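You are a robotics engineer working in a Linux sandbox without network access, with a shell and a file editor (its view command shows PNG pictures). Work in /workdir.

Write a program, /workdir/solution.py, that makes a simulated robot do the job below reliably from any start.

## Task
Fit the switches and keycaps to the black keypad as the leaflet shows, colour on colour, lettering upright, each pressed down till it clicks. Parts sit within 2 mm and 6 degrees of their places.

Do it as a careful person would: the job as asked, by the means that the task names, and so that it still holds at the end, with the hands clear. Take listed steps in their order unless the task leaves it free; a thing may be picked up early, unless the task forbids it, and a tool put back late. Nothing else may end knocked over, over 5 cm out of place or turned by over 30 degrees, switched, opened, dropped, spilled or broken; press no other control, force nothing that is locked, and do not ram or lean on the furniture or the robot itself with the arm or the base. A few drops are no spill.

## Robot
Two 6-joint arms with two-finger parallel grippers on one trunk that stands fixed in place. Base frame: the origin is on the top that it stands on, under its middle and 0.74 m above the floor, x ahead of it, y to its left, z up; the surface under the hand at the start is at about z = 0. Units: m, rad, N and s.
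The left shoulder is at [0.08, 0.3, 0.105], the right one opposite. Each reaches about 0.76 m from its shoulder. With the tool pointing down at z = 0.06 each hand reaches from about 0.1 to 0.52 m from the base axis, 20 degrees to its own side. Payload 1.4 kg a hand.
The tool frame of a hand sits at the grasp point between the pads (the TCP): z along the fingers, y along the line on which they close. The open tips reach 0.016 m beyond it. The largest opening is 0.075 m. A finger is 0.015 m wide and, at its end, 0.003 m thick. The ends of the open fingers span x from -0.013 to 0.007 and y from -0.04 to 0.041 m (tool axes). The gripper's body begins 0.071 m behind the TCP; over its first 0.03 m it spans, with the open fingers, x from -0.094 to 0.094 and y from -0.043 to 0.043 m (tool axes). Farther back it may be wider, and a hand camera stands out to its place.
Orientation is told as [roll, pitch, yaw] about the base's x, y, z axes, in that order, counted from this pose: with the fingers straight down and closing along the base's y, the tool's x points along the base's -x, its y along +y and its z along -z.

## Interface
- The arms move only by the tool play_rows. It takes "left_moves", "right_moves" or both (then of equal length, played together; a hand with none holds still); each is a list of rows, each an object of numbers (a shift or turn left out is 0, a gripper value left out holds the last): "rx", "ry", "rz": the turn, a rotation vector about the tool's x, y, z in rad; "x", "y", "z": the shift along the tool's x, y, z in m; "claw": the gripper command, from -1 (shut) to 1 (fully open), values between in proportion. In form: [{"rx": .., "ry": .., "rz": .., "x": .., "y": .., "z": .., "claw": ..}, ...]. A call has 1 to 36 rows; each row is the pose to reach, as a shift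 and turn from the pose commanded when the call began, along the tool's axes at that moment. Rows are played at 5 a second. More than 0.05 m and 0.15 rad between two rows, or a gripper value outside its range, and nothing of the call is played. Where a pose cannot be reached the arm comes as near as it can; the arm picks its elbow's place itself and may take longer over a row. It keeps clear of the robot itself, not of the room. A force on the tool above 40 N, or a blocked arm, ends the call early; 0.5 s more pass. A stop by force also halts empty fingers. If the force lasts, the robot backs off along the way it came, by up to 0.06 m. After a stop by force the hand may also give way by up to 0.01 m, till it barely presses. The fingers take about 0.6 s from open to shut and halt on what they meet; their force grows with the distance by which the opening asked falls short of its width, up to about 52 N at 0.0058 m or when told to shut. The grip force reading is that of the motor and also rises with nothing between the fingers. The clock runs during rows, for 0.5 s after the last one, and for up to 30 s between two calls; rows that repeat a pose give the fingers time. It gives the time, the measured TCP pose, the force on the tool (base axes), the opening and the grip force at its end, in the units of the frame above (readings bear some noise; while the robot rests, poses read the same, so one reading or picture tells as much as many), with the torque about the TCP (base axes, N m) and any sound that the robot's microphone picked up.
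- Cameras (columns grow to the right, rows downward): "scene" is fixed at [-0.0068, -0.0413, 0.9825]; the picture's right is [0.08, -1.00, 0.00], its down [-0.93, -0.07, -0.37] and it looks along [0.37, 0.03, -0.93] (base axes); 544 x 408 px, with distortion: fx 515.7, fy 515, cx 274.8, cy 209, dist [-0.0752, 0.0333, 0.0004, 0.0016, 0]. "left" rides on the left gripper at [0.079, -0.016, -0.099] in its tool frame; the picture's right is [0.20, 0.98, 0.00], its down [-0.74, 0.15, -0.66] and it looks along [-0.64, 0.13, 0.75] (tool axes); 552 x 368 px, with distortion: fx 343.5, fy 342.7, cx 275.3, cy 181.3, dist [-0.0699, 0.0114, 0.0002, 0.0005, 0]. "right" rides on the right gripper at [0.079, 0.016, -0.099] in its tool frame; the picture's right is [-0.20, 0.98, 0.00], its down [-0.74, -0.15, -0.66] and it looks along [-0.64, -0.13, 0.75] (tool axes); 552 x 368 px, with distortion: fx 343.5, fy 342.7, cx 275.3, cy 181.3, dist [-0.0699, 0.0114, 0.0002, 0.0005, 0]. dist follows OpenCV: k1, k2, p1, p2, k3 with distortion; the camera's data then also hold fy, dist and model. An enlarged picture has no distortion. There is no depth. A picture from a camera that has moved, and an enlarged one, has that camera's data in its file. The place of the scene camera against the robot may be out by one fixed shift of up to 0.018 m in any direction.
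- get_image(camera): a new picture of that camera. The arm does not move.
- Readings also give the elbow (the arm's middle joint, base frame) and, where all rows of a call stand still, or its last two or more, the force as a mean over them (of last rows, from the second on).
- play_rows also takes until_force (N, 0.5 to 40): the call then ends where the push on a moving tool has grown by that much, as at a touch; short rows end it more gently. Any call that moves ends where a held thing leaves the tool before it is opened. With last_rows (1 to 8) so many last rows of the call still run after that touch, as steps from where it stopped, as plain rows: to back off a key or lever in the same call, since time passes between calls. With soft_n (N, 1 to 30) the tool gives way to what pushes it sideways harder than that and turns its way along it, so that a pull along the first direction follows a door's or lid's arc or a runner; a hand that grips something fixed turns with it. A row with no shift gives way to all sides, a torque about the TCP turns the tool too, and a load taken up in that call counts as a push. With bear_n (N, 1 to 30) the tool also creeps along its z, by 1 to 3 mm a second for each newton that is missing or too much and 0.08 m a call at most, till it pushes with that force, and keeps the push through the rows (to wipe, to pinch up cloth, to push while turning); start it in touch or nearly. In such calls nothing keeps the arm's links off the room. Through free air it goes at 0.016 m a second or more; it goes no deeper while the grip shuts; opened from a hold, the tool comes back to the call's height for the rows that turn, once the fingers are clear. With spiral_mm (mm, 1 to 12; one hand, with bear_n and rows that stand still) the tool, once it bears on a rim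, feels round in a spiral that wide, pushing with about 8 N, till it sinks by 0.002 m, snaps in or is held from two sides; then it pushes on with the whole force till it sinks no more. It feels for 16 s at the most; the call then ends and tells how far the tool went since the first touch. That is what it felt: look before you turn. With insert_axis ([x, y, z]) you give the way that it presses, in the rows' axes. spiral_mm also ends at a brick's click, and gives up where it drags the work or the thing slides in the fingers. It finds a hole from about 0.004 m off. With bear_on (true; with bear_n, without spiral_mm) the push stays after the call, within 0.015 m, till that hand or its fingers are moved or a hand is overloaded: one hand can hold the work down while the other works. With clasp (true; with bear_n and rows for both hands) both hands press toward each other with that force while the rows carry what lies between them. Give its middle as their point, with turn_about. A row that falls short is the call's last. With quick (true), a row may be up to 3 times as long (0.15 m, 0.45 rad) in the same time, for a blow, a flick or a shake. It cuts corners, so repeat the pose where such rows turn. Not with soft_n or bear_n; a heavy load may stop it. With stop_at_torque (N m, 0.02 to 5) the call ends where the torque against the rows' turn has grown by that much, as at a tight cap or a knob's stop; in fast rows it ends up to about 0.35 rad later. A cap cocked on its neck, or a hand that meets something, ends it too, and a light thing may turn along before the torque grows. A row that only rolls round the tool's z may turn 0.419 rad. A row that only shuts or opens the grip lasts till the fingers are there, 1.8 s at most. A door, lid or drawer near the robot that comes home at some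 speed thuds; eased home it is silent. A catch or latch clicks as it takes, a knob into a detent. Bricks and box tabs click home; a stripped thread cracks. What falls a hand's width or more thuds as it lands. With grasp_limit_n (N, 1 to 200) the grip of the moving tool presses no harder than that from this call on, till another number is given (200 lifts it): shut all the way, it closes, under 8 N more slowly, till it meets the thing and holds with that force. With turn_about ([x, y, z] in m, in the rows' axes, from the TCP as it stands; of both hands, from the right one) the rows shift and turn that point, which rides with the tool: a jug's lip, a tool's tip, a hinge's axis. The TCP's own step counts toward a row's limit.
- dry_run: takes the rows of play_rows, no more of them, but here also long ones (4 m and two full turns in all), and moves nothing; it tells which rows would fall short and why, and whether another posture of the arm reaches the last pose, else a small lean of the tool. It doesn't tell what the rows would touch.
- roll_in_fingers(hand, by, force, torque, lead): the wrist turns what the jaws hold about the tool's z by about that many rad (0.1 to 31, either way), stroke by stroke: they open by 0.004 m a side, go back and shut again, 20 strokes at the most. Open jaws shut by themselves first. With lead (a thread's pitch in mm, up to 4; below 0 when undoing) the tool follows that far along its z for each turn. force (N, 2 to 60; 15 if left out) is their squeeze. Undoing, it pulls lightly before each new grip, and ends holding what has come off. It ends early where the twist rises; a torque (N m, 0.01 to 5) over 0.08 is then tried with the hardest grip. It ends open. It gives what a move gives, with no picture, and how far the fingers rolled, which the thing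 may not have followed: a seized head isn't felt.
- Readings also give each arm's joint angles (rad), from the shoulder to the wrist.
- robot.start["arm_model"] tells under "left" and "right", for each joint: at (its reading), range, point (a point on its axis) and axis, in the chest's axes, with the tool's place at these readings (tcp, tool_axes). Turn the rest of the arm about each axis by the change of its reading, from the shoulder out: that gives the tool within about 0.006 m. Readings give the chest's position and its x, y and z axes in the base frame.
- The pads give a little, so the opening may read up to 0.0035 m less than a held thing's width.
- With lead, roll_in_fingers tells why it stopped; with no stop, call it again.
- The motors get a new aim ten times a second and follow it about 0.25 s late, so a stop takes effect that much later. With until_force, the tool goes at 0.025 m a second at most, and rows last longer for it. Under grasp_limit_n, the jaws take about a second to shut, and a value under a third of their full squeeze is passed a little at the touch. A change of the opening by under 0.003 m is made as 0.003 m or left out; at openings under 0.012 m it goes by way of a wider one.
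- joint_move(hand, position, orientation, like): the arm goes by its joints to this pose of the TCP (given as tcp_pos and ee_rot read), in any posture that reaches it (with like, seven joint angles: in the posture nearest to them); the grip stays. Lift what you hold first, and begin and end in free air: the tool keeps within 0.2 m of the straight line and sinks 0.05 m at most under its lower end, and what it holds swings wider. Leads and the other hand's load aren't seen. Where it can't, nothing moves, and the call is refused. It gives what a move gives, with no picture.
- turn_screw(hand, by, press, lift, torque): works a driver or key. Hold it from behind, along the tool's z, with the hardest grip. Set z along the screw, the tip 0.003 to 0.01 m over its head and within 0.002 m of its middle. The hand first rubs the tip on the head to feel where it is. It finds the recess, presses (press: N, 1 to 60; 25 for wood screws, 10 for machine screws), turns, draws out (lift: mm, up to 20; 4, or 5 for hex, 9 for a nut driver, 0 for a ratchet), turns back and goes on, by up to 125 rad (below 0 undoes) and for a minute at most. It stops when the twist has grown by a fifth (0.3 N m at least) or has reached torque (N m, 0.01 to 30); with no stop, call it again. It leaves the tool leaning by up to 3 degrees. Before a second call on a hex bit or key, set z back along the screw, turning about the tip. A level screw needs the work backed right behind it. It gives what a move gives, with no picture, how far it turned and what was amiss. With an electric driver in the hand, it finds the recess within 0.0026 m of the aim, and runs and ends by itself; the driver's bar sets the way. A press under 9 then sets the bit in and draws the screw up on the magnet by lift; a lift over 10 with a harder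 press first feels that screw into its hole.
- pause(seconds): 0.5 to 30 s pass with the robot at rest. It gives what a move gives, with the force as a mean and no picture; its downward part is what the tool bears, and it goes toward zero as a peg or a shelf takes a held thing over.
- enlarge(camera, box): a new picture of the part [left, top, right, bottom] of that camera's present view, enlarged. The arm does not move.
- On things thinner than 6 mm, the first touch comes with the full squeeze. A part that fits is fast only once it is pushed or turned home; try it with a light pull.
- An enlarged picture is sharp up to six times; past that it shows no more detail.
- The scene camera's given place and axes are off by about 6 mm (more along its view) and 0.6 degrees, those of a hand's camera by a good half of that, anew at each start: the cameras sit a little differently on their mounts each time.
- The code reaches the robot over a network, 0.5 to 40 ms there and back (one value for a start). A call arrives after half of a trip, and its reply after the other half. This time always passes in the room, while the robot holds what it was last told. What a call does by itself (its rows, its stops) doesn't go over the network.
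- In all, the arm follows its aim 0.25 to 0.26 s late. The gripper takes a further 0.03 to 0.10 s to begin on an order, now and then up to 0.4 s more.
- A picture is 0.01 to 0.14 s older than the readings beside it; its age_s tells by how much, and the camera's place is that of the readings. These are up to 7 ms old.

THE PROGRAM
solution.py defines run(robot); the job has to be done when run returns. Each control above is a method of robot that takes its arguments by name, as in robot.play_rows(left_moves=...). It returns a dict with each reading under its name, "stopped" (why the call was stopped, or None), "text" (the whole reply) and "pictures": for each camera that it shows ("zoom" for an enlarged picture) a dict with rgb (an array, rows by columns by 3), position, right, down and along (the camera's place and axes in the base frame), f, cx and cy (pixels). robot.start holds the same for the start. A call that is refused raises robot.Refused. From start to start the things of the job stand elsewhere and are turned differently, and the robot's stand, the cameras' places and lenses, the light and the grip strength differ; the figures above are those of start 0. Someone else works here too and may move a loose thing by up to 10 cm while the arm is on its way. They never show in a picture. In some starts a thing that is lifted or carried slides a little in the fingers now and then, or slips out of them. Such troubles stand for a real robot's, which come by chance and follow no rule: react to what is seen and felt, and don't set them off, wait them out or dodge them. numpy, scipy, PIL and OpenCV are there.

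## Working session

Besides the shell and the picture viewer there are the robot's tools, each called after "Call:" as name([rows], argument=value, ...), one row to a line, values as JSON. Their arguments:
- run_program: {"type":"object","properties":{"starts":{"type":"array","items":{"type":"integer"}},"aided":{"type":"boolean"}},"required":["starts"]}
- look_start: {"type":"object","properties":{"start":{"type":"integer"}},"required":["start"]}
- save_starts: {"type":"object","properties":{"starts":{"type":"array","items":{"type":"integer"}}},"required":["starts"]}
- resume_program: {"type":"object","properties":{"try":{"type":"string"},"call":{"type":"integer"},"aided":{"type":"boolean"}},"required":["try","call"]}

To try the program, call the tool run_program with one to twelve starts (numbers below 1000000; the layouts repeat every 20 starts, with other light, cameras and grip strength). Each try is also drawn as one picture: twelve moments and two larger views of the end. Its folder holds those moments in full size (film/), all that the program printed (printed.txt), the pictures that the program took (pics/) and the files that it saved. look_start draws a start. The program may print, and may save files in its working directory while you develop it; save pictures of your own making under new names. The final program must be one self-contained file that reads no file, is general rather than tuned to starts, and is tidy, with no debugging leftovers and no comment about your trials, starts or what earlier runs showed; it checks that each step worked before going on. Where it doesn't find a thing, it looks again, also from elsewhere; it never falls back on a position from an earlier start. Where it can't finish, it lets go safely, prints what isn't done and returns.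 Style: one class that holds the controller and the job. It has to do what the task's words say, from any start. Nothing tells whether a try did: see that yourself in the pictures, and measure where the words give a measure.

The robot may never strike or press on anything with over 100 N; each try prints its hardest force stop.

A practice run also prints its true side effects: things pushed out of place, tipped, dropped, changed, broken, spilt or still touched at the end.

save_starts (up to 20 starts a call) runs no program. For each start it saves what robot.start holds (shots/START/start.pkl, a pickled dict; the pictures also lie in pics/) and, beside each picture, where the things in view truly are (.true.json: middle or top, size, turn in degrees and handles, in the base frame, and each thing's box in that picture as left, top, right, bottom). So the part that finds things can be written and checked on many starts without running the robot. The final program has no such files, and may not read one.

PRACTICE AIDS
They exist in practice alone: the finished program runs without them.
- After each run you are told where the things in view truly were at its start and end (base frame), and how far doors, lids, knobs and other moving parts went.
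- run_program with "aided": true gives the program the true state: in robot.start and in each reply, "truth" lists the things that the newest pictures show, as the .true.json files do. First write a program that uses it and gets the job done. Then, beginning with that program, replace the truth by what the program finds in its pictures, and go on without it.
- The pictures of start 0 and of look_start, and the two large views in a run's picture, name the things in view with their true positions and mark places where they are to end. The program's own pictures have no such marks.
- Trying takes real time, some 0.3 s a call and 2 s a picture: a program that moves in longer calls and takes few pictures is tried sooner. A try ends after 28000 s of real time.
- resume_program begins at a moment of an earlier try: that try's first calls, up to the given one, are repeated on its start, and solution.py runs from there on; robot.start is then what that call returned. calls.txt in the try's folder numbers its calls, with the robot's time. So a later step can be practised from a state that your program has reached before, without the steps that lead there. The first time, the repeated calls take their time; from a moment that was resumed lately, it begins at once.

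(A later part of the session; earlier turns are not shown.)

```bash
cd /workdir && sed -n 520,960p core.py
```

```text
    # ------------------------------------------------------------ the arms

    def describe_arm(self, side):
        start = self.robot.start
        model, chest, lens = start['arm_model'][side], np.array(start['chest position']), start['pictures'][side]
        axes = np.array(model['axis'])[JOINTS]
        tool = frame(chest + model['tcp'], Rotation.from_matrix(np.transpose(model['tool_axes'])).as_rotvec())
        mount = inv(self.tools[side]) @ camera_pose(lens)
        arm = Record(side=side, home=np.array(model['at'])[JOINTS], limits=np.array(model['range'])[JOINTS],
                     points=chest + np.array(model['point'])[JOINTS], axes=axes / norm(axes, axis=1)[:, None],
                     tool=tool, lens=lens, mount=mount, camera=inv(TIPS) @ mount,
                     base=np.eye(4), offsets=np.zeros(6), tips=TIPS,
                     sag=np.array([0, -0.002, 0, 0, 0, 0]), slack=np.array([7, 20, 17, 13, 11, 11]) * 0.001,
                     command=None, way=np.zeros(6), part=None, held=None, width=0.0, sure=False, tries=0)
        arm.park = self.posture(arm, frame((0.26, 1.15 * arm.points[0, 1], 0.14)) @ DOWN)
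        return arm

    def call(self, control, **arguments):
        reply = getattr(self.robot, control)(**arguments)
        self.take_readings(reply)
        sound = str(reply.get('heard'))
        if self.current:
            self.current.clicked = 'snap' in sound or 'click' in sound or self.current.clicked and 'pop' not in sound
        return reply

    def take_readings(self, reply):
        self.readings.update(reply)
        for side in ('right', 'left'):
            if side + '_tcp_pos' in reply:
                turn = Rotation.from_euler('xyz', reply[side + '_ee_rot']).as_rotvec()
                self.tools[side] = frame(reply[side + '_tcp_pos'], turn) @ DOWN

    def joints(self, arm):
        return inverse(arm, self.tools[arm.side]) - arm.way * BACKLASH

    def opening(self, arm):
        return self.readings[arm.side + '_opening']

    def hand(self, arm, joints=None):
        """Where the hand truly is at these joint readings, or now."""
        return arm.base @ forward(arm, (self.joints(arm) if joints is None else joints) + arm.offsets) @ arm.tips

    def posture(self, arm, hand):
        return inverse(arm, inv(arm.base) @ hand @ inv(arm.tips)) - arm.offsets

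    def jacobian(self, arm, joints):
        return offset(self.hand(arm, joints + 1e-4 * np.eye(6)), self.hand(arm, joints)).T / 1e-4

    def hold_still(self, arm):
        """Commands the arm to where it is, so that its command is known."""
        arm.command = self.joints(arm) + arm.sag
        tool = forward(arm, arm.command)
        self.call('joint_move', hand=arm.side, position=tool[:3, 3].tolist(),
                  orientation=Rotation.from_matrix((tool @ DOWN)[:3, :3]).as_euler('xyz').tolist(),
                  like=self.readings[arm.side + '_joint angles'])

    def play(self, arm, commands):
        """Sends joint commands as rows."""
        commands = np.vstack([arm.command, np.clip(commands, *(arm.limits + (0.005, -0.005)).T)])
        tools = forward(arm, commands)
        steps = offset(tools[1:], tools[:-1])
        counts = np.maximum(norm(steps[:, :3], axis=1) / 0.042, norm(steps[:, 3:], axis=1) / 0.135).astype(int) + 1
        commands = np.vstack([np.linspace(a, b, n + 1)[1:] for a, b, n in zip(commands, commands[1:], counts)])
        for chunk in np.split(commands, range(36, len(commands), 36)):
            rows = offset(inv(forward(arm, arm.command)) @ forward(arm, chunk), np.eye(4))
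            moves = [dict(zip(('x', 'y', 'z', 'rx', 'ry', 'rz'), row)) for row in rows.tolist()]
            reply = self.call('play_rows', **{arm.side + '_moves': moves})
            arm.command = chunk[-1]
            if reply['stopped'] or 'out of reach' in reply['text']:
                arm.command = self.joints(arm)
                raise RuntimeError(f'the {arm.side} arm was stopped: {reply["stopped"] or "out of reach"}')

    def follow(self, arm, path):
        """Follows a joint path, each joint commanded ahead by what friction holds it back, and eases off."""
        path, commands = np.vstack([self.joints(arm), path]), []
        for step, joints in zip(np.diff(path, axis=0), path[1:]):
            moving = abs(step) > 1e-4
            arm.way = np.where(moving, np.sign(step), arm.way)
            commands.append(joints + arm.sag + arm.way * arm.slack * np.where(moving, 1, 0.5))
        rest = path[-1] + arm.sag + 0.5 * arm.way * arm.slack
        self.play(arm, [commands[0] + path[0] - path[1]] + commands + 4 * commands[-1:] + [rest])
        ran = moving & ((path[-1] - path[-6:][0]) * arm.way > 0.8 * RUN_UP)
        miss = ran * np.clip(path[-1] - self.joints(arm), -0.005, 0.005)
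        arm.sag, arm.slack = arm.sag + 0.2 * miss, arm.slack + 0.2 * miss * arm.way

    def glide(self, arm, *hands, step=4 * MM):
        """Moves the hand along straight lines through these poses."""
        poses = [self.hand(arm)]
        for hand in hands:
            start, change = poses[-1], offset(hand, poses[-1])
            count = int(max(norm(change[:3]) / step, norm(change[3:]) / 0.05)) + 2
            poses += [nudged(start, change * k / count) for k in range(1, count + 1)]
        path = self.posture(arm, np.array(poses[1:]))
        if leeway(arm, path).min() < -0.03:
            raise RuntimeError(f'the {arm.side} arm is at the end of its reach')
        self.follow(arm, path)

    def shoulder_step(self, arm, joints):
        """The step of the shoulder joint alone that lifts the hand by 1 mm."""
        return np.eye(6)[1] * MM / self.jacobian(arm, joints)[2, 1]

    def lift(self, arm, height=HOVER):
        """Raises the hand: straight up if it can, else from the shoulder."""
        joints, above = self.joints(arm), raised(self.hand(arm), height)
        if leeway(arm, self.posture(arm, above)) > 0:
            self.glide(arm, above)
        else:
            self.follow(arm, np.linspace(joints, joints + height / MM * self.shoulder_step(arm, joints), 8)[1:])

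    def align(self, arm, hand, tolerance, tries=5):
        """Corrects the hand's pose till the readings agree with it.

        A joint that sticks cannot make a small step. So few joints are used, and each backs off
        upward and takes a new run at its aim.
        """
        scale = np.r_[tolerance, tolerance, 0.9 * MM, np.full(3, 0.014)]
        choices = np.array(list(np.ndindex(*[2] * 6))[1:])
        for _ in range(tries):
            joints, error = self.joints(arm), offset(hand, self.hand(arm)) / scale
            if max(norm(error[:2]), abs(error[2]), norm(error[3:]) / 2) < 1:
                break
            effect = self.jacobian(arm, joints) / scale[:, None]
            steps = np.linalg.pinv(effect * choices[:, None]) @ error
            costs = norm(error - steps @ effect.T, axis=1) ** 2 + choices @ (0.002 * norm(effect, axis=0)) ** 2
            aim = joints + steps[costs.argmin()]
            back = aim + choices[costs.argmin()] * np.where(effect[2] < 0, -RUN_UP, RUN_UP)
            self.follow(arm, np.vstack([np.linspace([joints], back, 3)[1:, 0], back, np.linspace(back, aim, 5)]))

    def set_opening(self, arm, opening):
        claw = float(np.clip(opening / 0.0375 - 1, -1, 1))
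        self.call('play_rows', **{arm.side + '_moves': [{'claw': claw}]}, grasp_limit_n=SQUEEZE)

    # ------------------------------------------------------------ keeping clear of things

    def hand_points(self, arm, opening):
        finger = FINGER_WIRE + Y * opening / 2
        return np.vstack([finger, finger * (1, -1, 1), BODY_WIRE, apply(arm.camera, corners(CAMERA))])

    def moving_points(self, arm):
        """Points of the hand as it is now, and of the part that it holds."""
        held = [apply(arm.held, corners(KINDS[arm.part.kind].shape))] if arm.part else []
        return np.vstack([self.hand_points(arm, self.opening(arm)), *held])

    def height_map(self, arm, margin, without=()):
        """Height of what is in the arm's way, in cells of 1 mm, each thing widened by the margin."""
        solids = TRUNK + [body for pose in self.nests for body in moved(NEST, pose)]
        if 'feet' not in without:
            solids += [body for each in self.arms for body in moved(FOOT, frame(each.points[0] * (1, 1, 0)))]
        if self.keypad is not None:
            solids += moved(KEYPAD, self.keypad) + moved(LEAFLET, self.site)
        things = [body.points for body in solids]
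        things += [apply(part.pose, corners(KINDS[part.kind].shape)) for part in self.parts
                   if part.pose is not None and part.name not in without]
        things += [apply(self.hand(other, other.park), self.hand_points(other, 0.11))
                   for other in self.arms if other is not arm]
        heights = np.full(np.round((AREA[1] - AREA[0]) / MM).astype(int), self.board, np.float32)
        for points in sorted(things, key=lambda points: points[:, 2].max()):
            outline = cv2.convexHull(np.round((points[:, :2] - AREA[0]) / MM).astype(np.int32)[:, ::-1].copy())
            cv2.fillConvexPoly(heights, outline, float(points[:, 2].max()))
            cv2.polylines(heights, [outline], True, float(points[:, 2].max()), round(2 * margin / MM))
        heights[[0, -1]] = heights[:, [0, -1]] = 1.0
        return heights

    @staticmethod
    def clearance(heights, poses, points):
        """Least height of the points over the map at each pose; those far from the fingertips count lower."""
        cells = np.float32((frame(np.r_[MM / 2 - AREA[0], 0]) @ poses)[..., :3, :] / MM)
        x, y, z = np.moveaxis(cells @ np.float32(np.c_[points, np.ones(len(points))].T), -2, 0)
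        below = heights[x.astype(np.int32).clip(0, len(heights) - 1), y.astype(np.int32).clip(0, len(heights.T) - 1)]
        return (z * MM - below - np.float32(0.03 * norm(points, axis=1))).min(-1)

    def travel(self, arm, goal):
        """Goes to a posture by the joints, lifted from the shoulder no more than things on the way need."""
        for other in self.arms:
            if other is not arm and abs(self.joints(other) - other.park).max() > 0.1:
                self.move_over(other, other.park)
        self.aim = Record(arm=arm, joints=goal)
        self.move_over(arm, goal)

    def move_over(self, arm, goal):
        start, points = self.joints(arm), self.moving_points(arm)
        lifts = np.outer(np.arange(0, 0.7, 0.02), -np.eye(6)[1])
        for via, without in (([], []), ([arm.park], []), ([arm.park], ['feet'])):
            stops = [start, *via, goal]
            heights = np.maximum(self.height_map(arm, 12 * MM, without), self.board + 10 * MM)
            path = np.vstack([np.linspace(a, b, int(abs(b - a).max() / 0.03) + 2) for a, b in zip(stops, stops[1:])])
            clear = self.clearance(heights, self.hand(arm, path[:, None] + lifts), points) > 9 * MM
            if clear.any(1)[5:-5].all():
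                break
        else:
            raise RuntimeError(f'the {arm.side} arm finds no free way')
        lift = gaussian_filter1d(maximum_filter1d(clear.argmax(1) * 1.0, 9), 2)[:, None] * lifts[1]
        path = np.vstack([start, path + lift, goal])
        hands = self.hand(arm, path)
        steps = offset(hands[1:], hands[:-1])
        length = np.r_[0, np.cumsum(np.maximum(norm(steps[:, :3], axis=1) / 0.03, norm(steps[:, 3:], axis=1) / 0.11))]
        share = np.linspace(0, 1, int(1.3 * length[-1]) + 4)[1:]
        marks = length[-1] * (share - 0.6 * np.sin(2 * np.pi * share) / (2 * np.pi))
        self.follow(arm, np.transpose([np.interp(marks, length, column) for column in path.T]))

    # ------------------------------------------------------------ looking

    def picture(self, arm, point=None, width=None):
        """An undistorted, white-balanced picture: the whole view, or that width around a point."""
        size = np.array(arm.lens['rgb'].shape[1::-1])
        corner, window = np.zeros(2), size
        if point is not None:
            x, y, depth = apply(inv(self.hand(arm) @ arm.camera), point)
            focal = arm.lens['f'] / max(depth, 0.05)
            window = size * np.clip(focal * width / size[0], 1 / 6, 1)
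            corner = np.clip((arm.lens['cx'] + focal * x, arm.lens['cy'] + focal * y) - window / 2, 0, size - window)
        area = np.r_[corner, corner + window].astype(int).tolist()
        zoom = self.call('enlarge', camera=arm.side, box=area)['pictures']['zoom']
        self.tools[arm.side] = camera_pose(zoom) @ inv(arm.mount)
        hand, rgb = self.hand(arm), np.float32(zoom['rgb'])
        grey = rgb.mean(2)
        plain = (np.ptp(rgb, axis=2) < 0.25 * rgb.max(2)) & (grey > 30) & (grey < 240)
        if plain.any():
            rgb /= np.median(rgb[plain] / grey[plain, None], axis=0)
        return Record(rgb=rgb, value=rgb.max(2), f=zoom['f'], centre=np.array([zoom['cx'], zoom['cy']]),
                      pose=hand @ arm.camera, hand=moved(fingers(self.opening(arm)) + BODY, hand, HIDING))

    def viewpoints(self, arm, point, distance):
        """Postures that show the point above the fingertips, and the hand's poses there."""
        hands = product(turned(Z, np.arange(-180, 180, 15)), turned(Y, [-30, -15, 0, 15, 30]), DOWN)
        sight = np.array([0, -0.26, 0.965]) * distance
        hands[:, :3, 3] = point - (hands @ arm.camera @ np.r_[sight, 1])[:, :3]
        joints = self.posture(arm, hands)
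        room = self.clearance(self.height_map(arm, 25 * MM), hands, self.hand_points(arm, 0.075))
        good = (leeway(arm, joints) > 0.1) & (room > 0.035) & (hands[:, 0, 3] > 0.17)
        return joints[good], hands[good]

    def look_at(self, arm, point, distance, yaw=0):
        """Brings the point into view, with the hand turned about that way; tells whether it can."""
        joints, hands = self.viewpoints(arm, point, distance)
        if len(joints):
            self.travel(arm, joints[norm(offset(hands, turned(Z, yaw) @ DOWN)[:, 3:], axis=1).argmin()])
        return len(joints) > 0

    def nearer_arm(self, point):
        return min(self.arms, key=lambda arm: norm(arm.points[0] - point))

    def holder(self, part):
        return next((arm for arm in self.arms if arm.part is part), None)

    def loose_parts(self, colour):
        return [part for part in self.parts if part.colour == colour and not part.seated and not self.holder(part)]

    def find_camera(self, arm):
        """Finds where the camera sits on the hand from how it sees the fingers."""
        self.set_opening(arm, 0.045)
        results = []
        for yaw in (0, -25, 25, -50, 50):
            self.move_over(arm, self.posture(arm, self.hand(arm, arm.park) @ turned(Z, yaw)))
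            picture = self.picture(arm, apply(self.hand(arm), Z * -0.012), 0.085)
            for depth in (0, -0.007, 0.007, -0.014, 0.014):
                guess = frame(depth * picture.pose[:3, 2]) @ self.hand(arm)
                result = fit(picture, fingers(self.opening(arm)), guess, search=0.01, hiding=[], firmness=500)
                results.append((result.score, inv(result.pose) @ picture.pose))
            score, camera = max(results, key=lambda result: result[0])
            if score > 0.8:
                break
        arm.camera = camera
        self.set_opening(arm, 0.005)

    def add_view(self, arm, picture, result):
        """Adds a view of the keypad to those that calibrate the arms."""
        self.views.append((arm, self.joints(arm), arm.camera @ inv(picture.pose) @ result.pose))
        self.sockets = dict(zip(result.colours, SOCKETS * MM))
        self.calibrate(result.pose)

    def calibrate(self, keypad):
        """Chooses each arm's joint offsets, stand and hand pose, and a level keypad, to agree with all views."""
        spread = np.r_[np.full(6, 0.03), np.repeat([0.0015, 0.008], 3), np.repeat([0.0015, 0.012], 3)]

        def misfit(values):
            self.keypad = frame(values[:3], values[3] * Z)
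            errors = [(values[2] - 0.026) / 0.003]
            for arm, own in zip(self.arms, values[4:].reshape(2, -1)):
                arm.offsets, arm.tips = own[:6], TIPS @ frame(own[6:9], own[9:12])
                arm.base = frame(arm.points[0] + own[12:15], own[15:]) @ frame(-arm.points[0])
                errors.append(own / spread)
                views = [view[1:] for view in self.views if view[0] is arm]
                if views:
                    joints, seen = map(np.array, zip(*views))
                    errors.append(offset(self.hand(arm, joints) @ seen, self.keypad) / np.repeat([0.0006, 0.005], 3))
            return np.concatenate([np.ravel(error) for error in errors])

        guess = np.r_[keypad[:3, 3], np.arctan2(keypad[1, 0], keypad[0, 0]), np.zeros(2 * len(spread))]
        rough = least_squares(misfit, guess, x_scale=0.01, max_nfev=6).x
        misfit(least_squares(misfit, rough, x_scale=0.01, loss='soft_l1', f_scale=2, max_nfev=8).x)
        self.site, self.board = self.keypad, self.keypad[2, 3] - CASE_HEIGHT

    def search_keypad(self, places):
        """Looks for the keypad at these places; returns the arm that saw it, the picture and the find."""
        for yaw in (0, 40, -40):
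            for point in places:
                arm = self.nearer_arm(point)
                if self.look_at(arm, point, 0.27, yaw):
                    picture = self.picture(arm, point, 0.28)
                    result = find_keypad(picture, self.board + CASE_HEIGHT)
                    if result.score > 0.5:
                        return arm, picture, result
        raise RuntimeError('the keypad was not found')

    def follow_keypad(self):
        """Finds the keypad anew, with the parts that are fast in it."""
        shifts = [(0, 0, 0), (0.08, 0, 0), (-0.08, 0, 0), (0, -0.07, 0), (0, 0.07, 0)]
        self.keypad_misses += 1
        pose = self.search_keypad(apply(self.keypad, shifts))[2].pose
        pose = frame((*pose[:2, 3], self.site[2, 3]), np.arctan2(pose[1, 0], pose[0, 0]) * Z)
        for part in self.parts:
            if part.seated:
                part.pose = part.seen = pose @ inv(self.keypad) @ part.pose
        self.keypad, self.keypad_misses = pose, 0

    def calibrate_arm(self, arm):
        """Looks at the keypad from postures that differ as much as they can."""
        point = apply(self.keypad, X * SOCKETS[2] * MM)
        choices = np.empty((0, 6))
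        for distance in (0.19, 0.24, 0.3, 0.36, 0.42):
            if len(choices) < 30:
                choices = np.vstack([choices, self.viewpoints(arm, point, distance)[0]])
        self.set_opening(arm, 0.075)
        chosen = [self.joints(arm)]
        for _ in range(8):
            gaps = norm((choices[:, None] - chosen) * (2, 2, 2, 1.5, 1.5, 1), axis=2).min(1)
            chosen.append(choices[gaps.argmax()])
        for joints in sorted(chosen[1:], key=lambda joints: joints[5]):
            self.travel(arm, joints)
            point = apply(self.keypad, X * SOCKETS[2] * MM)
            for width in (0.15, 0.24):
                picture = self.picture(arm, point, width)
                result = find_keypad(picture, self.board + CASE_HEIGHT)
                if result.score > 0.5:
                    self.add_view(arm, picture, result)
                    break

    def on_board(self, place):
        x, y, _ = apply(inv(self.site), place)
        return abs(x) < 0.5 and -0.2 < y < 0.18

    def on_keypad(self, place, margin=0.0):
        return (abs(apply(inv(self.keypad), place)[:2]) < np.array([0.072, 0.032]) + margin).all()

    def surroundings(self, picture, colour, place):
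        """The hand and the seated parts near the place; those of that colour keep their tones."""
        return picture.hand + [
            body for other in self.parts if other.seated and norm(other.pose[:3, 3] - place) < 0.04
            for body in moved(KINDS[other.kind].shape, other.pose, None if other.colour == colour else HIDING)]

    def coloured_blobs(self, picture, colour, height):
        """Patches of that colour, apart from the stripes, the insides of the sockets and what is seated."""
        known = [body for part in self.parts if part.seated and part.colour == colour
                 for body in moved(KINDS[part.kind].shape, part.pose)]
        return blobs(picture, colour_mask(picture, colour), height, known + moved(STRIPES + HOLES, self.keypad))

    def note(self, part, picture, pose):
        """Reads the lettering of a cap and records the part's pose, as seen and as resting on the board."""
        lettered = read_letter(picture, pose, part.colour) if part.kind == 'cap' and tilt(pose) < 45 else None
        part.lettered = lettered is not None
        if part.lettered:
            hiding = self.surroundings(picture, part.colour, pose[:3, 3])
            part.seen = fit(picture, CAP + LETTER, lettered, part.colour, hiding=hiding).pose
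        else:
            downhill = -Z if part.seen is None else 0.2 * part.seen[:3, 0] - Z
            part.seen = max(pose @ turned(Z, [0, 90, 180, 270]), key=lambda pose: pose[:3, 0] @ downhill)
        gap = apply(part.seen, corners(KINDS[part.kind].shape))[:, 2].min() - self.board
        part.pose = raised(part.seen, -gap * (gap < 4 * MM))

    def is_possible(self, part, pose):
        """Tells whether the part can lie at that pose: near the board, and not sunk into it or the keypad."""
        points = apply(pose, corners([body for body in KINDS[part.kind].shape if body.tone == COLOURED]))
        floors = [CASE_HEIGHT - 4 * MM if self.on_keypad(point, -4 * MM) else -8 * MM for point in points]
        return 0 < (points[:, 2] - self.board - floors).min() < 0.035

    def examine(self, picture, colour, place):
        """Finds out from a close picture which loose part the coloured thing at that place is, and how it lies."""
        near = [blob for blob in self.coloured_blobs(picture, colour, place[2])
                if blob.area > 8 and norm(np.cross(blob.place - place, rays(picture, blob.pixel))) < 0.018]
        if not near:
            return
        blob, hiding = max(near, key=lambda blob: blob.area), self.surroundings(picture, colour, place)
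        heights = [CASE_HEIGHT + above for above in (0, 0.008, 0.016) if self.on_keypad(place, 0.03)]
        best = Record(score=0.0, evidence=-np.inf)
        for crooked, height in [(False, 0), (True, 0)] + [(True, height) for height in heights]:
            for part in (part for part in self.loose_parts(colour) if part.pose is None or not crooked):
                poses = raised(lying(part.kind, crooked), self.board + height)
                result = recognise(picture, blob, part.kind, colour, poses, hiding)
                if result.evidence > best.evidence and self.is_possible(part, result.pose):
                    best, result.part = result, part
            if best.score > 0.55 and not self.on_keypad(best.pose[:3, 3], 0.02):
                break
        if best.score > 0.55 or best.score > 0.4 and best.part.pose is None:
            self.note(best.part, picture, best.pose)

    def look_again(self, arm, part):
        """Measures a part where it is thought to be; its pose becomes None if it is not there."""
        pose, part.pose = part.pose, None
        place = apply(pose, 0.003 * Z)
        picture = self.picture(arm, place, 0.055)
        result = fit(picture, KINDS[part.kind].shape, pose, part.colour, search=0.005,
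                     hiding=self.surroundings(picture, part.colour, place))
        if result.score > 0.7 or result.score > 0.55 and self.on_keypad(place):
            self.note(part, picture, result.pose)
        else:
            self.examine(picture, part.colour, place)

    def scan(self, arm):
        """Examines what the camera shows on the board in the colour of a loose part, where none is known to be."""
        picture = self.picture(arm)
        for colour in HUES:
            loose = self.loose_parts(colour)
            for blob in self.coloured_blobs(picture, colour, self.board + 0.008) if loose else ():
                gaps = [norm(np.cross(part.pose[:3, 3] - blob.place, rays(picture, blob.pixel)))
                        for part in loose if part.pose is not None]
                if min(gaps, default=1) > 0.016 and not blob.cut and 40 < blob.area < 800 and self.on_board(blob.place):
                    self.examine(self.picture(arm, blob.place, 0.055), colour, blob.place)
        return picture

    def find_nests(self, arm, picture):
        """Notes the dark square frames on the board, which the fingers have to avoid."""
        ground = cv2.medianBlur(np.uint8(picture.value.clip(0, 255)), 91)
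        dark = (picture.value < 0.85 * ground) & (picture.rgb.min(2) > 0.6 * picture.value)
        dark = cv2.morphologyEx(np.uint8(dark), cv2.MORPH_OPEN, np.ones((2, 2), np.uint8))
        for blob in blobs(picture, dark, self.board + 0.005):
            if (not blob.cut and 220 < blob.area < 1300 and self.on_board(blob.place) and not self.on_keypad(blob.place)
                    and all(norm(nest[:2, 3] - blob.place[:2]) > 0.02 for nest in self.nests)):
                guess = frame(blob.place - 0.005 * Z - self.site[:3, 3]) @ self.site
                result = fit(self.picture(arm, blob.place, 0.06), NEST, guess, search=0.009, firmness=300)
                if result.score > 0.45:
                    self.nests.append(result.pose)

    def survey(self, part=None, yaw=0):
        """Looks over the whole board, or from where a part was last seen outward till it is found."""
        points = apply(self.site, [(x, -0.01, -CASE_HEIGHT) for x in np.linspace(-0.39, 0.39, 7)])
        if part and part.seen is not None:
            points = sorted([part.seen[:3, 3], *points], key=lambda point: norm(point - part.seen[:3, 3]))
        for point in points:
            arm = self.nearer_arm(point)
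```

```bash
cd /workdir && sed -n 960,1369p core.py
```

```text
            arm = self.nearer_arm(point)
            self.set_opening(arm, 0.005)
            if self.look_at(arm, point, 0.3, yaw):
                picture = self.scan(arm)
                if part is None:
                    self.find_nests(arm, picture)
                elif part.pose is not None:
                    return

    def locate(self, part):
        """Makes sure that the part's pose is known; after a miss it looks from another side."""
        if part.pose is None:
            self.survey(part, (0, 60, -60, 100, -100)[part.misses])
        if part.pose is None:
            part.misses += 1
            raise RuntimeError('it was not found')
        part.misses = 0

    def measure_held(self, arm):
        """Measures how the part sits in the fingers, in which it may have slid or swung."""
        part, kind = arm.part, KINDS[arm.part.kind]
        picture = self.picture(arm, apply(self.hand(arm) @ arm.held, 0.003 * Z), 0.045)
        hand, shape = self.hand(arm), kind.shape + LETTER * part.lettered
        hiding = self.surroundings(picture, part.colour, hand[:3, 3]) + moved(KEYPAD, raised(self.keypad, -5 * MM))
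        part.seen = hand @ arm.held
        results = [fit(picture, shape, part.seen, part.colour, hiding=hiding, reach=0)]
        for lean in (0, -9, 9, -18, 18, -30, 30, -45, 45):
            results.append(fit(picture, shape, hand @ turned(Y, lean) @ arm.held, part.colour, 0.005, hiding))
            results.append(fit(picture, shape, results[-1].pose, part.colour, hiding=hiding))
            best = max(results, key=lambda result: result.score)
            if best.score > kind.match:
                break
        arm.sure = best.score > 0.5
        if not arm.sure:
            if self.opening(arm) < THINNEST:
                raise RuntimeError('it is no longer in the fingers')
            return
        unread = part.kind == 'cap' and not part.lettered and tilt(best.pose) < 45
        upright = read_letter(picture, best.pose, part.colour) if unread else None
        part.lettered |= upright is not None
        part.seen = best.pose if upright is None else upright
        arm.held = inv(hand) @ part.seen

    def measure_keypad(self, arm, place):
        """The keypad's pose as seen from here, which takes in what the calibration misses."""
        picture = self.picture(arm, place, 0.11)
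        hiding = picture.hand + [body for part in self.parts
                                 if part is arm.part or part.pose is not None and self.on_keypad(part.pose[:3, 3], 0.01)
                                 for body in moved(KINDS[part.kind].shape[:4], part.seen, HIDING)]
        result = fit(picture, PRINT, self.keypad, search=0.004, hiding=hiding, firmness=100)
        if result.score < 0.7 or norm(offset(result.pose, self.keypad)[3:]) > 0.06:
            self.keypad_misses = 1
            raise RuntimeError('the keypad is not where it was')
        return result.pose

    # ------------------------------------------------------------ choosing grips and places

    def grip_costs(self, arm, part, poses, hands, without, width=None):
        """How awkward it is to hold the part at each pose by each grip; infinite where it cannot be done."""
        hands = poses[:, None] @ hands
        costs = np.full(hands.shape[:2], np.inf)
        index = np.argwhere((hands[..., 2, 2] < -0.6) & (abs(hands[..., 2, 1]) < 0.4))
        hands = hands[tuple(index.T)]
        low, high = self.posture(arm, raised(hands, [[0], [HOVER]]))
        room = np.minimum(leeway(arm, low), leeway(arm, high))
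        index, hands, high, room = (array[room > 0.04] for array in (index, hands, high, room))
        points = self.hand_points(arm, (width or KINDS[part.kind].width) + 2 * PLAY)
        near, far = (self.clearance(self.height_map(arm, margin, without), hands, points) for margin in (MM, 6 * MM))
        failures = sum(abs(high - setback.joints).max(1) < 0.15 for setback in self.setbacks if setback.arm is arm)
        costs[tuple(index.T)] = (np.interp(room, (0.04, 0.2), (2, 0)) + 1.5 * (far < MM) + 1 + hands[:, 2, 2]
                                 + np.interp(near, (-6 * MM, MM, 1.5 * MM, 3 * MM), (200, 40, 1.5, 0), left=np.inf)
                                 + np.minimum(2 * failures, 8))
        return costs

    def goals(self, part, keypad):
        """The poses in which the part is home."""
        home = keypad @ frame((self.sockets[part.colour], 0, KINDS[part.kind].seat))
        return home @ turned(Z, [0, 90, 180, 270] if part.kind == 'switch' else [0])

    def seat_costs(self, arm, part, hands, short=0.0):
        """Like grip_costs at the goals, or short of them; the fingers must stand nearly upright, across the row."""
        goals = raised(self.goals(part, self.keypad), short)
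        costs = self.grip_costs(arm, part, goals, hands, [p.name for p in self.parts if p.seated or p is part])
        placed = inv(self.keypad) @ goals[:, None] @ hands
        lean = 180 - tilt(placed)
        return np.where((abs(placed[..., 1, 1]) > 0.9) & (lean < 24) & (costs < 16), costs + lean / 12, np.inf)

    def perches(self, part, leans):
        """Poses on free places of the board in which the part may be put down with these leans."""
        heights = self.height_map(None, 30 * MM, [part.name])
        across, along = np.meshgrid(np.arange(-0.36, 0.37, 0.01), np.arange(-0.1, 0.11, 0.01))
        places = apply(self.site, np.c_[across.ravel(), along.ravel(), np.full(along.size, -CASE_HEIGHT)])
        places = places[self.clearance(heights, frame(places), np.zeros((1, 3))) > -MM]
        chosen = {norm(places[:, :2] - (0.26, y), axis=1).argmin() for y in np.arange(-0.36, 0.25, 0.09)}
        return product(frame(places[sorted(chosen)]), turned(Z, np.arange(0, 360, 30)), grounded(part.kind, leans))

    def plan(self, part):
        """The cost of getting the part home from each grip of each arm, and from each perch."""
        kind = KINDS[part.kind]
        perches = self.perches(part, turned(Y, [*kind.perches]))
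        finish = np.array([self.seat_costs(arm, part, kind.grips.poses).min(0) for arm in self.arms])
        holds = np.array([self.grip_costs(arm, part, perches, kind.grips.poses, [part.name]) for arm in self.arms])
        detour = 3 * sum(norm(perches[:, :3, 3] - pose[:3, 3], axis=1) for pose in (part.seen, self.keypad))
        rests = np.array([[*kind.perches].index(rest) for rest in kind.perches.values()])
        from_grip = finish
        for _ in range(4):
            from_rest = REGRIP + detour + (holds + kind.grips.costs + from_grip[:, None]).min((0, 2))
            from_perch = (from_rest.reshape(-1, len(rests))[:, rests] + 2 * (rests != range(len(rests)))).ravel()
            from_grip = np.minimum(finish, (holds + from_perch[:, None]).min(1))
        return Record(perches=perches, from_perch=from_perch, from_grip=from_grip)

    def choose_grip(self, part, plan, moving=0.7):
        """The arm, the hand's pose and the width by which the part is taken best, at that cost of moving there."""
        kind = KINDS[part.kind]
        hands, width = part.seen @ kind.grips.poses, kind.width
        costs = plan.from_grip + kind.grips.costs + [
            self.grip_costs(arm, part, part.pose[None], kind.grips.poses, [part.name])[0] for arm in self.arms]
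        if not costs.min() < 45:
            hands, costs, width = self.rough_grips(part)
        if not costs.min() < 45:
            raise RuntimeError('the fingers cannot get at it')
        for arm, row in zip(self.arms, costs):
            row += moving * (norm(offset(raised(hands, HOVER), self.hand(arm)) / np.repeat([0.012, 0.06], 3), axis=1) > 1)
        arm, grip = np.unravel_index(costs.argmin(), costs.shape)
        return self.arms[arm], hands[grip], width

    def rough_grips(self, part, width=26 * MM):
        """Grips from above on a part that lies so that it cannot be taken by its faces, and their costs."""
        points = apply(part.seen, corners(KINDS[part.kind].shape))
        middle, depths = (points.min(0) + points.max(0)) / 2, np.array([4, 2, 0]) * MM
        hands = product(frame(middle), turned(Z, np.arange(0, 360, 15)), turned(Y, [-25, 0, 25]), DOWN,
                        frame(np.outer(depths, Z)))
        costs = np.ptp(points @ hands[:, :3, 1].T, axis=0) / (3 * MM) + np.resize([0, 1, 4], len(hands))
        return hands, costs + [self.grip_costs(arm, part, np.eye(4)[None], hands, [part.name], width)[0]
                               for arm in self.arms], width

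    # ------------------------------------------------------------ handling the parts

    def shut(self, arm, width):
        """Shuts the fingers and tells whether they hold a part of at most that width; if not, they open again."""
        self.set_opening(arm, 0)
        holding = THINNEST < self.opening(arm) < width + 2 * MM
        if not holding:
            self.set_opening(arm, max(self.opening(arm), width) + 2 * PLAY)
        return holding

    def pick_up(self, part):
        """Grips the part and lifts it."""
        plan = self.plan(part)
        arm, hand, width = self.choose_grip(part, plan)
        for moving in (0.7, 3, 10, 30):
            self.set_opening(arm, width + 2 * PLAY)
            self.travel(arm, self.posture(arm, raised(hand, HOVER)))
            self.scan(arm)
            self.look_again(arm, part)
            if part.pose is None:
                raise RuntimeError('it is no longer where it was')
            arm, hand, width = self.choose_grip(part, plan, moving)
            error = offset(raised(hand, HOVER), self.hand(arm))
            if norm(error[:3]) < 0.012 and norm(error[3:]) < 0.12 and abs(self.opening(arm) - width - 2 * PLAY) < PLAY:
                break
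        else:
            raise RuntimeError('the hand did not come over it')
        self.glide(arm, raised(hand, HOVER - 0.008), hand)
        self.align(arm, hand, 1.2 * MM)
        if not self.shut(arm, width):
            raise RuntimeError('the fingers did not close on it')
        arm.part, arm.held, arm.width, arm.tries = part, inv(self.hand(arm)) @ part.seen, width, 0
        part.pose, part.clicked = None, False
        self.withdraw(arm)
        if arm.part:
            self.measure_held(arm)

    def withdraw(self, arm):
        """Lifts the held part; one that a light pull does not draw out of its socket is left there."""
        part, hand, entry = arm.part, self.hand(arm), KINDS[arm.part.kind].travel
        x, y, z = (hand @ arm.held - self.goals(part, self.keypad)[0])[:3, 3]
        if np.hypot(x, y) < 7 * MM and z < entry + 4 * MM:
            self.lift(arm, 6 * MM)
            try:
                fast = self.stand_off(arm)[1] < entry + MM
            except RuntimeError:
                fast = True
            if fast:
                self.glide(arm, hand, step=MM)
                self.let_go(arm, hand @ arm.held)
                return
        self.lift(arm)

    def let_go(self, arm, pose):
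        """Takes the push off the part, leaves it at that pose and lifts the open fingers clear."""
        part = arm.part
        self.play(arm, 3 * [self.joints(arm) + arm.sag])
        self.set_opening(arm, arm.width + 2 * PLAY)
        part.pose, arm.part = pose, None
        self.lift(arm)

    def put_down(self, arm):
        """Sets the part on the perch from which it gets home best, or else as it hangs."""
        part, plan = arm.part, self.plan(arm.part)
        hanging, onward = self.perches(part, (DOWN @ arm.held)[None]), np.minimum(plan.from_perch, 60)
        poses = np.vstack([plan.perches, raised(plan.perches, 2 * MM), hanging])
        costs = self.grip_costs(arm, part, poses, inv(arm.held)[None], [part.name], arm.width)[:, 0]
        costs += np.r_[onward, onward + 6, np.full(len(hanging), 70)]
        if np.isinf(costs.min()):
            raise RuntimeError('there is no place to put it down')
        pose = poses[costs.argmin()]
        self.travel(arm, self.posture(arm, raised(pose @ inv(arm.held), HOVER)))
        self.scan(arm)
        self.measure_held(arm)
        if self.grip_costs(arm, part, pose[None], inv(arm.held)[None], [part.name], arm.width).min() > costs.min():
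            raise RuntimeError('it cannot be put down as planned')
        hand = pose @ inv(arm.held)
        self.glide(arm, raised(hand, 4 * MM))
        self.align(arm, raised(hand, 4 * MM), 3 * MM)
        self.glide(arm, raised(hand, -3 * MM), step=MM)
        self.let_go(arm, pose)
        self.look_again(arm, part)

    def line_up(self, arm, index):
        """Brings the part over its socket, from where the shoulder alone can lower it in.

        Returns the hand's height with the part home.
        """
        part = arm.part
        for tolerance in np.linspace(0.7, 1.5, 12) * MM:
            self.measure_held(arm)
            if not arm.sure:
                break
            home = self.goals(part, self.measure_keypad(arm, part.seen[:3, 3]))[index] @ inv(arm.held)
            entry = self.posture(arm, raised(home, KINDS[part.kind].travel))
            height = np.clip((self.hand(arm) - home)[2, 3], 9 * MM, 11 * MM)
            above = self.hand(arm, entry + (height - KINDS[part.kind].travel) / MM * self.shoulder_step(arm, entry))
            error = offset(above, self.hand(arm))
            if norm(error[:2]) < tolerance and abs(error[2]) < 2 * MM and norm(error[3:]) < 0.04:
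                return home[2, 3]
            if norm(error[:3]) > 3 * MM or norm(error[3:]) > 0.06:
                self.glide(arm, above)
            else:
                self.align(arm, above, 0.6 * MM, tries=2)
        raise RuntimeError('it could not be lined up with its socket')

    def press(self, arm, height):
        """Lowers the hand to that height and pushes harder and harder, till the part clicks."""
        start, gap = self.joints(arm), (self.hand(arm)[2, 3] - height) / MM
        path = start - np.outer(np.linspace(0, gap, int(abs(gap)) + 3)[1:], self.shoulder_step(arm, start))
        self.follow(arm, path)
        yielding = -self.jacobian(arm, path[-1])[2] / STIFFNESS
        command = path[-1] + arm.sag + np.sign(yielding) * arm.slack * (0, 1, 1, 0, 0, 0)
        for count, force in enumerate(PUSHES if arm.part else PUSHES + (30,)):
            self.play(arm, command + np.outer(force + np.array([-4, -2, 0, 0, 0, 0]), yielding))
            if self.current.clicked:
                return
            if arm.part and count:
                beside, above = self.stand_off(arm)
                caught = beside > 2 * MM or above > 0.65 * KINDS[arm.part.kind].travel
            else:
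                caught = count and self.hand(arm)[2, 3] - height > 4 * MM
            if caught:
                raise RuntimeError('it caught on the rim of its socket')

    def stand_off(self, arm):
        """Looks how far the held part is beside and above its place."""
        part = arm.part
        self.measure_held(arm)
        x, y, z = (part.seen - self.goals(part, self.measure_keypad(arm, part.seen[:3, 3]))[0])[:3, 3]
        return np.hypot(x, y), z

    def seat(self, arm, index):
        """Sets the part into its socket and presses it as far as the grip allows."""
        part = arm.part
        goal = self.goals(part, self.keypad)[index]
        arm.tries += 1
        self.travel(arm, self.posture(arm, raised(goal @ inv(arm.held), HOVER)))
        self.press(arm, self.line_up(arm, index))
        self.let_go(arm, goal)
        self.check_seat(arm, part)

    def push_home(self, part):
        """Presses with shut fingertips on a part that stands in its socket; tells whether it does stand there."""
        top = corners(KINDS[part.kind].shape)[:, 2].max()
        hands = product(frame(top * Z), turned(Z, [0, 180]), turned(Y, np.arange(-20, 21, 5)), DOWN)
        costs = np.array([self.seat_costs(arm, part, hands)[0] for arm in self.arms])
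        side, choice = np.unravel_index(costs.argmin(), costs.shape)
        arm, hand = self.arms[side], self.goals(part, self.keypad)[0] @ hands[choice]
        self.set_opening(arm, 0.03)
        self.travel(arm, self.posture(arm, raised(hand, HOVER)))
        keypad, height = self.check_seat(arm, part)
        if not part.seated and (height < 4 * MM or part.clicked and part.pose is not None):
            hand = self.goals(part, keypad)[0] @ hands[choice]
            self.set_opening(arm, 0)
            self.glide(arm, raised(hand, 6 * MM))
            self.align(arm, raised(hand, 6 * MM), MM)
            self.press(arm, hand[2, 3])
            self.lift(arm)
            self.set_opening(arm, 0.03)
            self.check_seat(arm, part, pressed=True)
            return True
        return part.seated or part.pose is None

    def check_seat(self, arm, part, pressed=False):
        """Looks whether the part is home; it also must have clicked, or have been pressed from above.

        Returns the keypad's pose and how far the part stands proud, infinite if it is not in its socket.
        A camera judges distance poorly, so the part is taken to be where the line of sight passes the socket.
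        """
        self.look_again(arm, part)
        keypad, height = self.measure_keypad(arm, part.seen[:3, 3]), np.inf
        if part.pose is not None:
            goals = self.goals(part, keypad)[0] @ turned(Z, [0] if part.lettered else [0, 90, 180, 270])
            error = min(offset(part.seen, goals), key=norm)
            sight = part.seen[:3, 3] - (self.hand(arm) @ arm.camera)[:3, 3]
            place = error[:3] - sight * (error[:2] @ sight[:2]) / (sight[:2] @ sight[:2])
            if norm(place[:2]) < 2 * MM and place[2] > -2 * MM and norm(error[3:]) < 0.2:
                height = place[2]
        tolerance = (3 * MM if part.clicked else 1.2 * MM) if pressed else 0.8 * MM
        if height < tolerance and (pressed or part.clicked):
            part.seated = True
            part.pose = part.seen = self.goals(part, self.keypad)[0]
        return keypad, height

    # ------------------------------------------------------------ the course of the job

    def settle(self):
        """Finds out what each hand still holds, lifts it if it is low and brings it to rest."""
        for arm in self.arms:
            if arm.part and arm.part.clicked:
                self.let_go(arm, arm.part.seen)
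            if arm.part and not self.shut(arm, arm.width):
                arm.part.seen, arm.part = self.hand(arm) @ arm.held, None
            if self.hand(arm)[2, 3] < self.board + CASE_HEIGHT + HOVER:
                (self.withdraw if arm.part else self.lift)(arm)
            self.hold_still(arm)

    def attempt(self, step, *arguments):
        """Runs a step and tells whether it went without trouble."""
        try:
            if self.unsettled:
                self.settle()
            step(*arguments)
            self.unsettled = False
        except (RuntimeError, ValueError, self.robot.Refused) as trouble:
            print(f'trouble: {trouble}')
            self.setbacks += [self.aim] * (self.aim is not None)
            self.unsettled = True
        return not self.unsettled

    def prepare(self):
        """Calibrates both hands and finds the keypad, the parts and what else stands on the board."""
        for arm in self.arms:
            self.find_camera(arm)
        self.views = []
        self.add_view(*self.search_keypad(
            [np.array([0.31, y, self.board]) for y in (-0.13, -0.22, -0.04, -0.31, 0.05, -0.4, 0.14, 0.23)]))
        for arm in self.arms:
            self.calibrate_arm(arm)
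        self.survey()

    def advance(self, part):
        """Takes the next step that brings the part home."""
        arm = self.holder(part)
        if self.keypad_misses:
            self.follow_keypad()
        if arm is None:
            self.locate(part)
            near = norm(part.seen[:2, 3] - self.goals(part, self.keypad)[0, :2, 3]) < 7 * MM
            if not (near and self.push_home(part)):
                self.pick_up(part)
            return
        costs = self.seat_costs(arm, part, inv(arm.held)[None], short=2 * MM)
        if costs.min() < np.inf and arm.sure and arm.tries < 4 and (part.lettered or part.kind == 'switch'):
            self.seat(arm, costs.argmin())
        else:
            self.put_down(arm)

    def abandon(self, part, at_once):
        """Puts the part down if it is in a hand: on a free place, or at once where the hand is."""
        arm = self.holder(part)
        if arm and at_once:
            heights = self.height_map(arm, MM, ['feet'])
            self.lift(arm, -self.clearance(heights, self.hand(arm), self.moving_points(arm)))
            self.let_go(arm, self.hand(arm) @ arm.held)
        elif arm:
            self.put_down(arm)

    def fit_part(self, part):
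        """Works on the part till it is home, or else leaves it on the board."""
        self.current, self.setbacks, part.misses = part, [], 0
        for _ in range(30):
            if not part.seated and part.misses < 5 and self.keypad_misses < 4:
                self.attempt(self.advance, part)
        for count in range(6):
            if self.holder(part):
                self.attempt(self.abandon, part, count > 3)

    def park(self):
        for arm in self.arms:
            self.move_over(arm, arm.park)

    def run(self):
        if any(self.attempt(self.prepare) for _ in range(3)):
            switches, caps = self.parts[:len(HUES)], self.parts[len(HUES):]
            for switch in 2 * switches:
                self.fit_part(switch)
            for switch, cap in 2 * list(zip(switches, caps)):
                if switch.seated:
                    self.fit_part(cap)
        any(self.attempt(self.park) for _ in range(3))
        undone = [part.name for part in self.parts if not part.seated]
        print('not done: ' + ', '.join(undone) if undone else 'all switches and caps are home')
```

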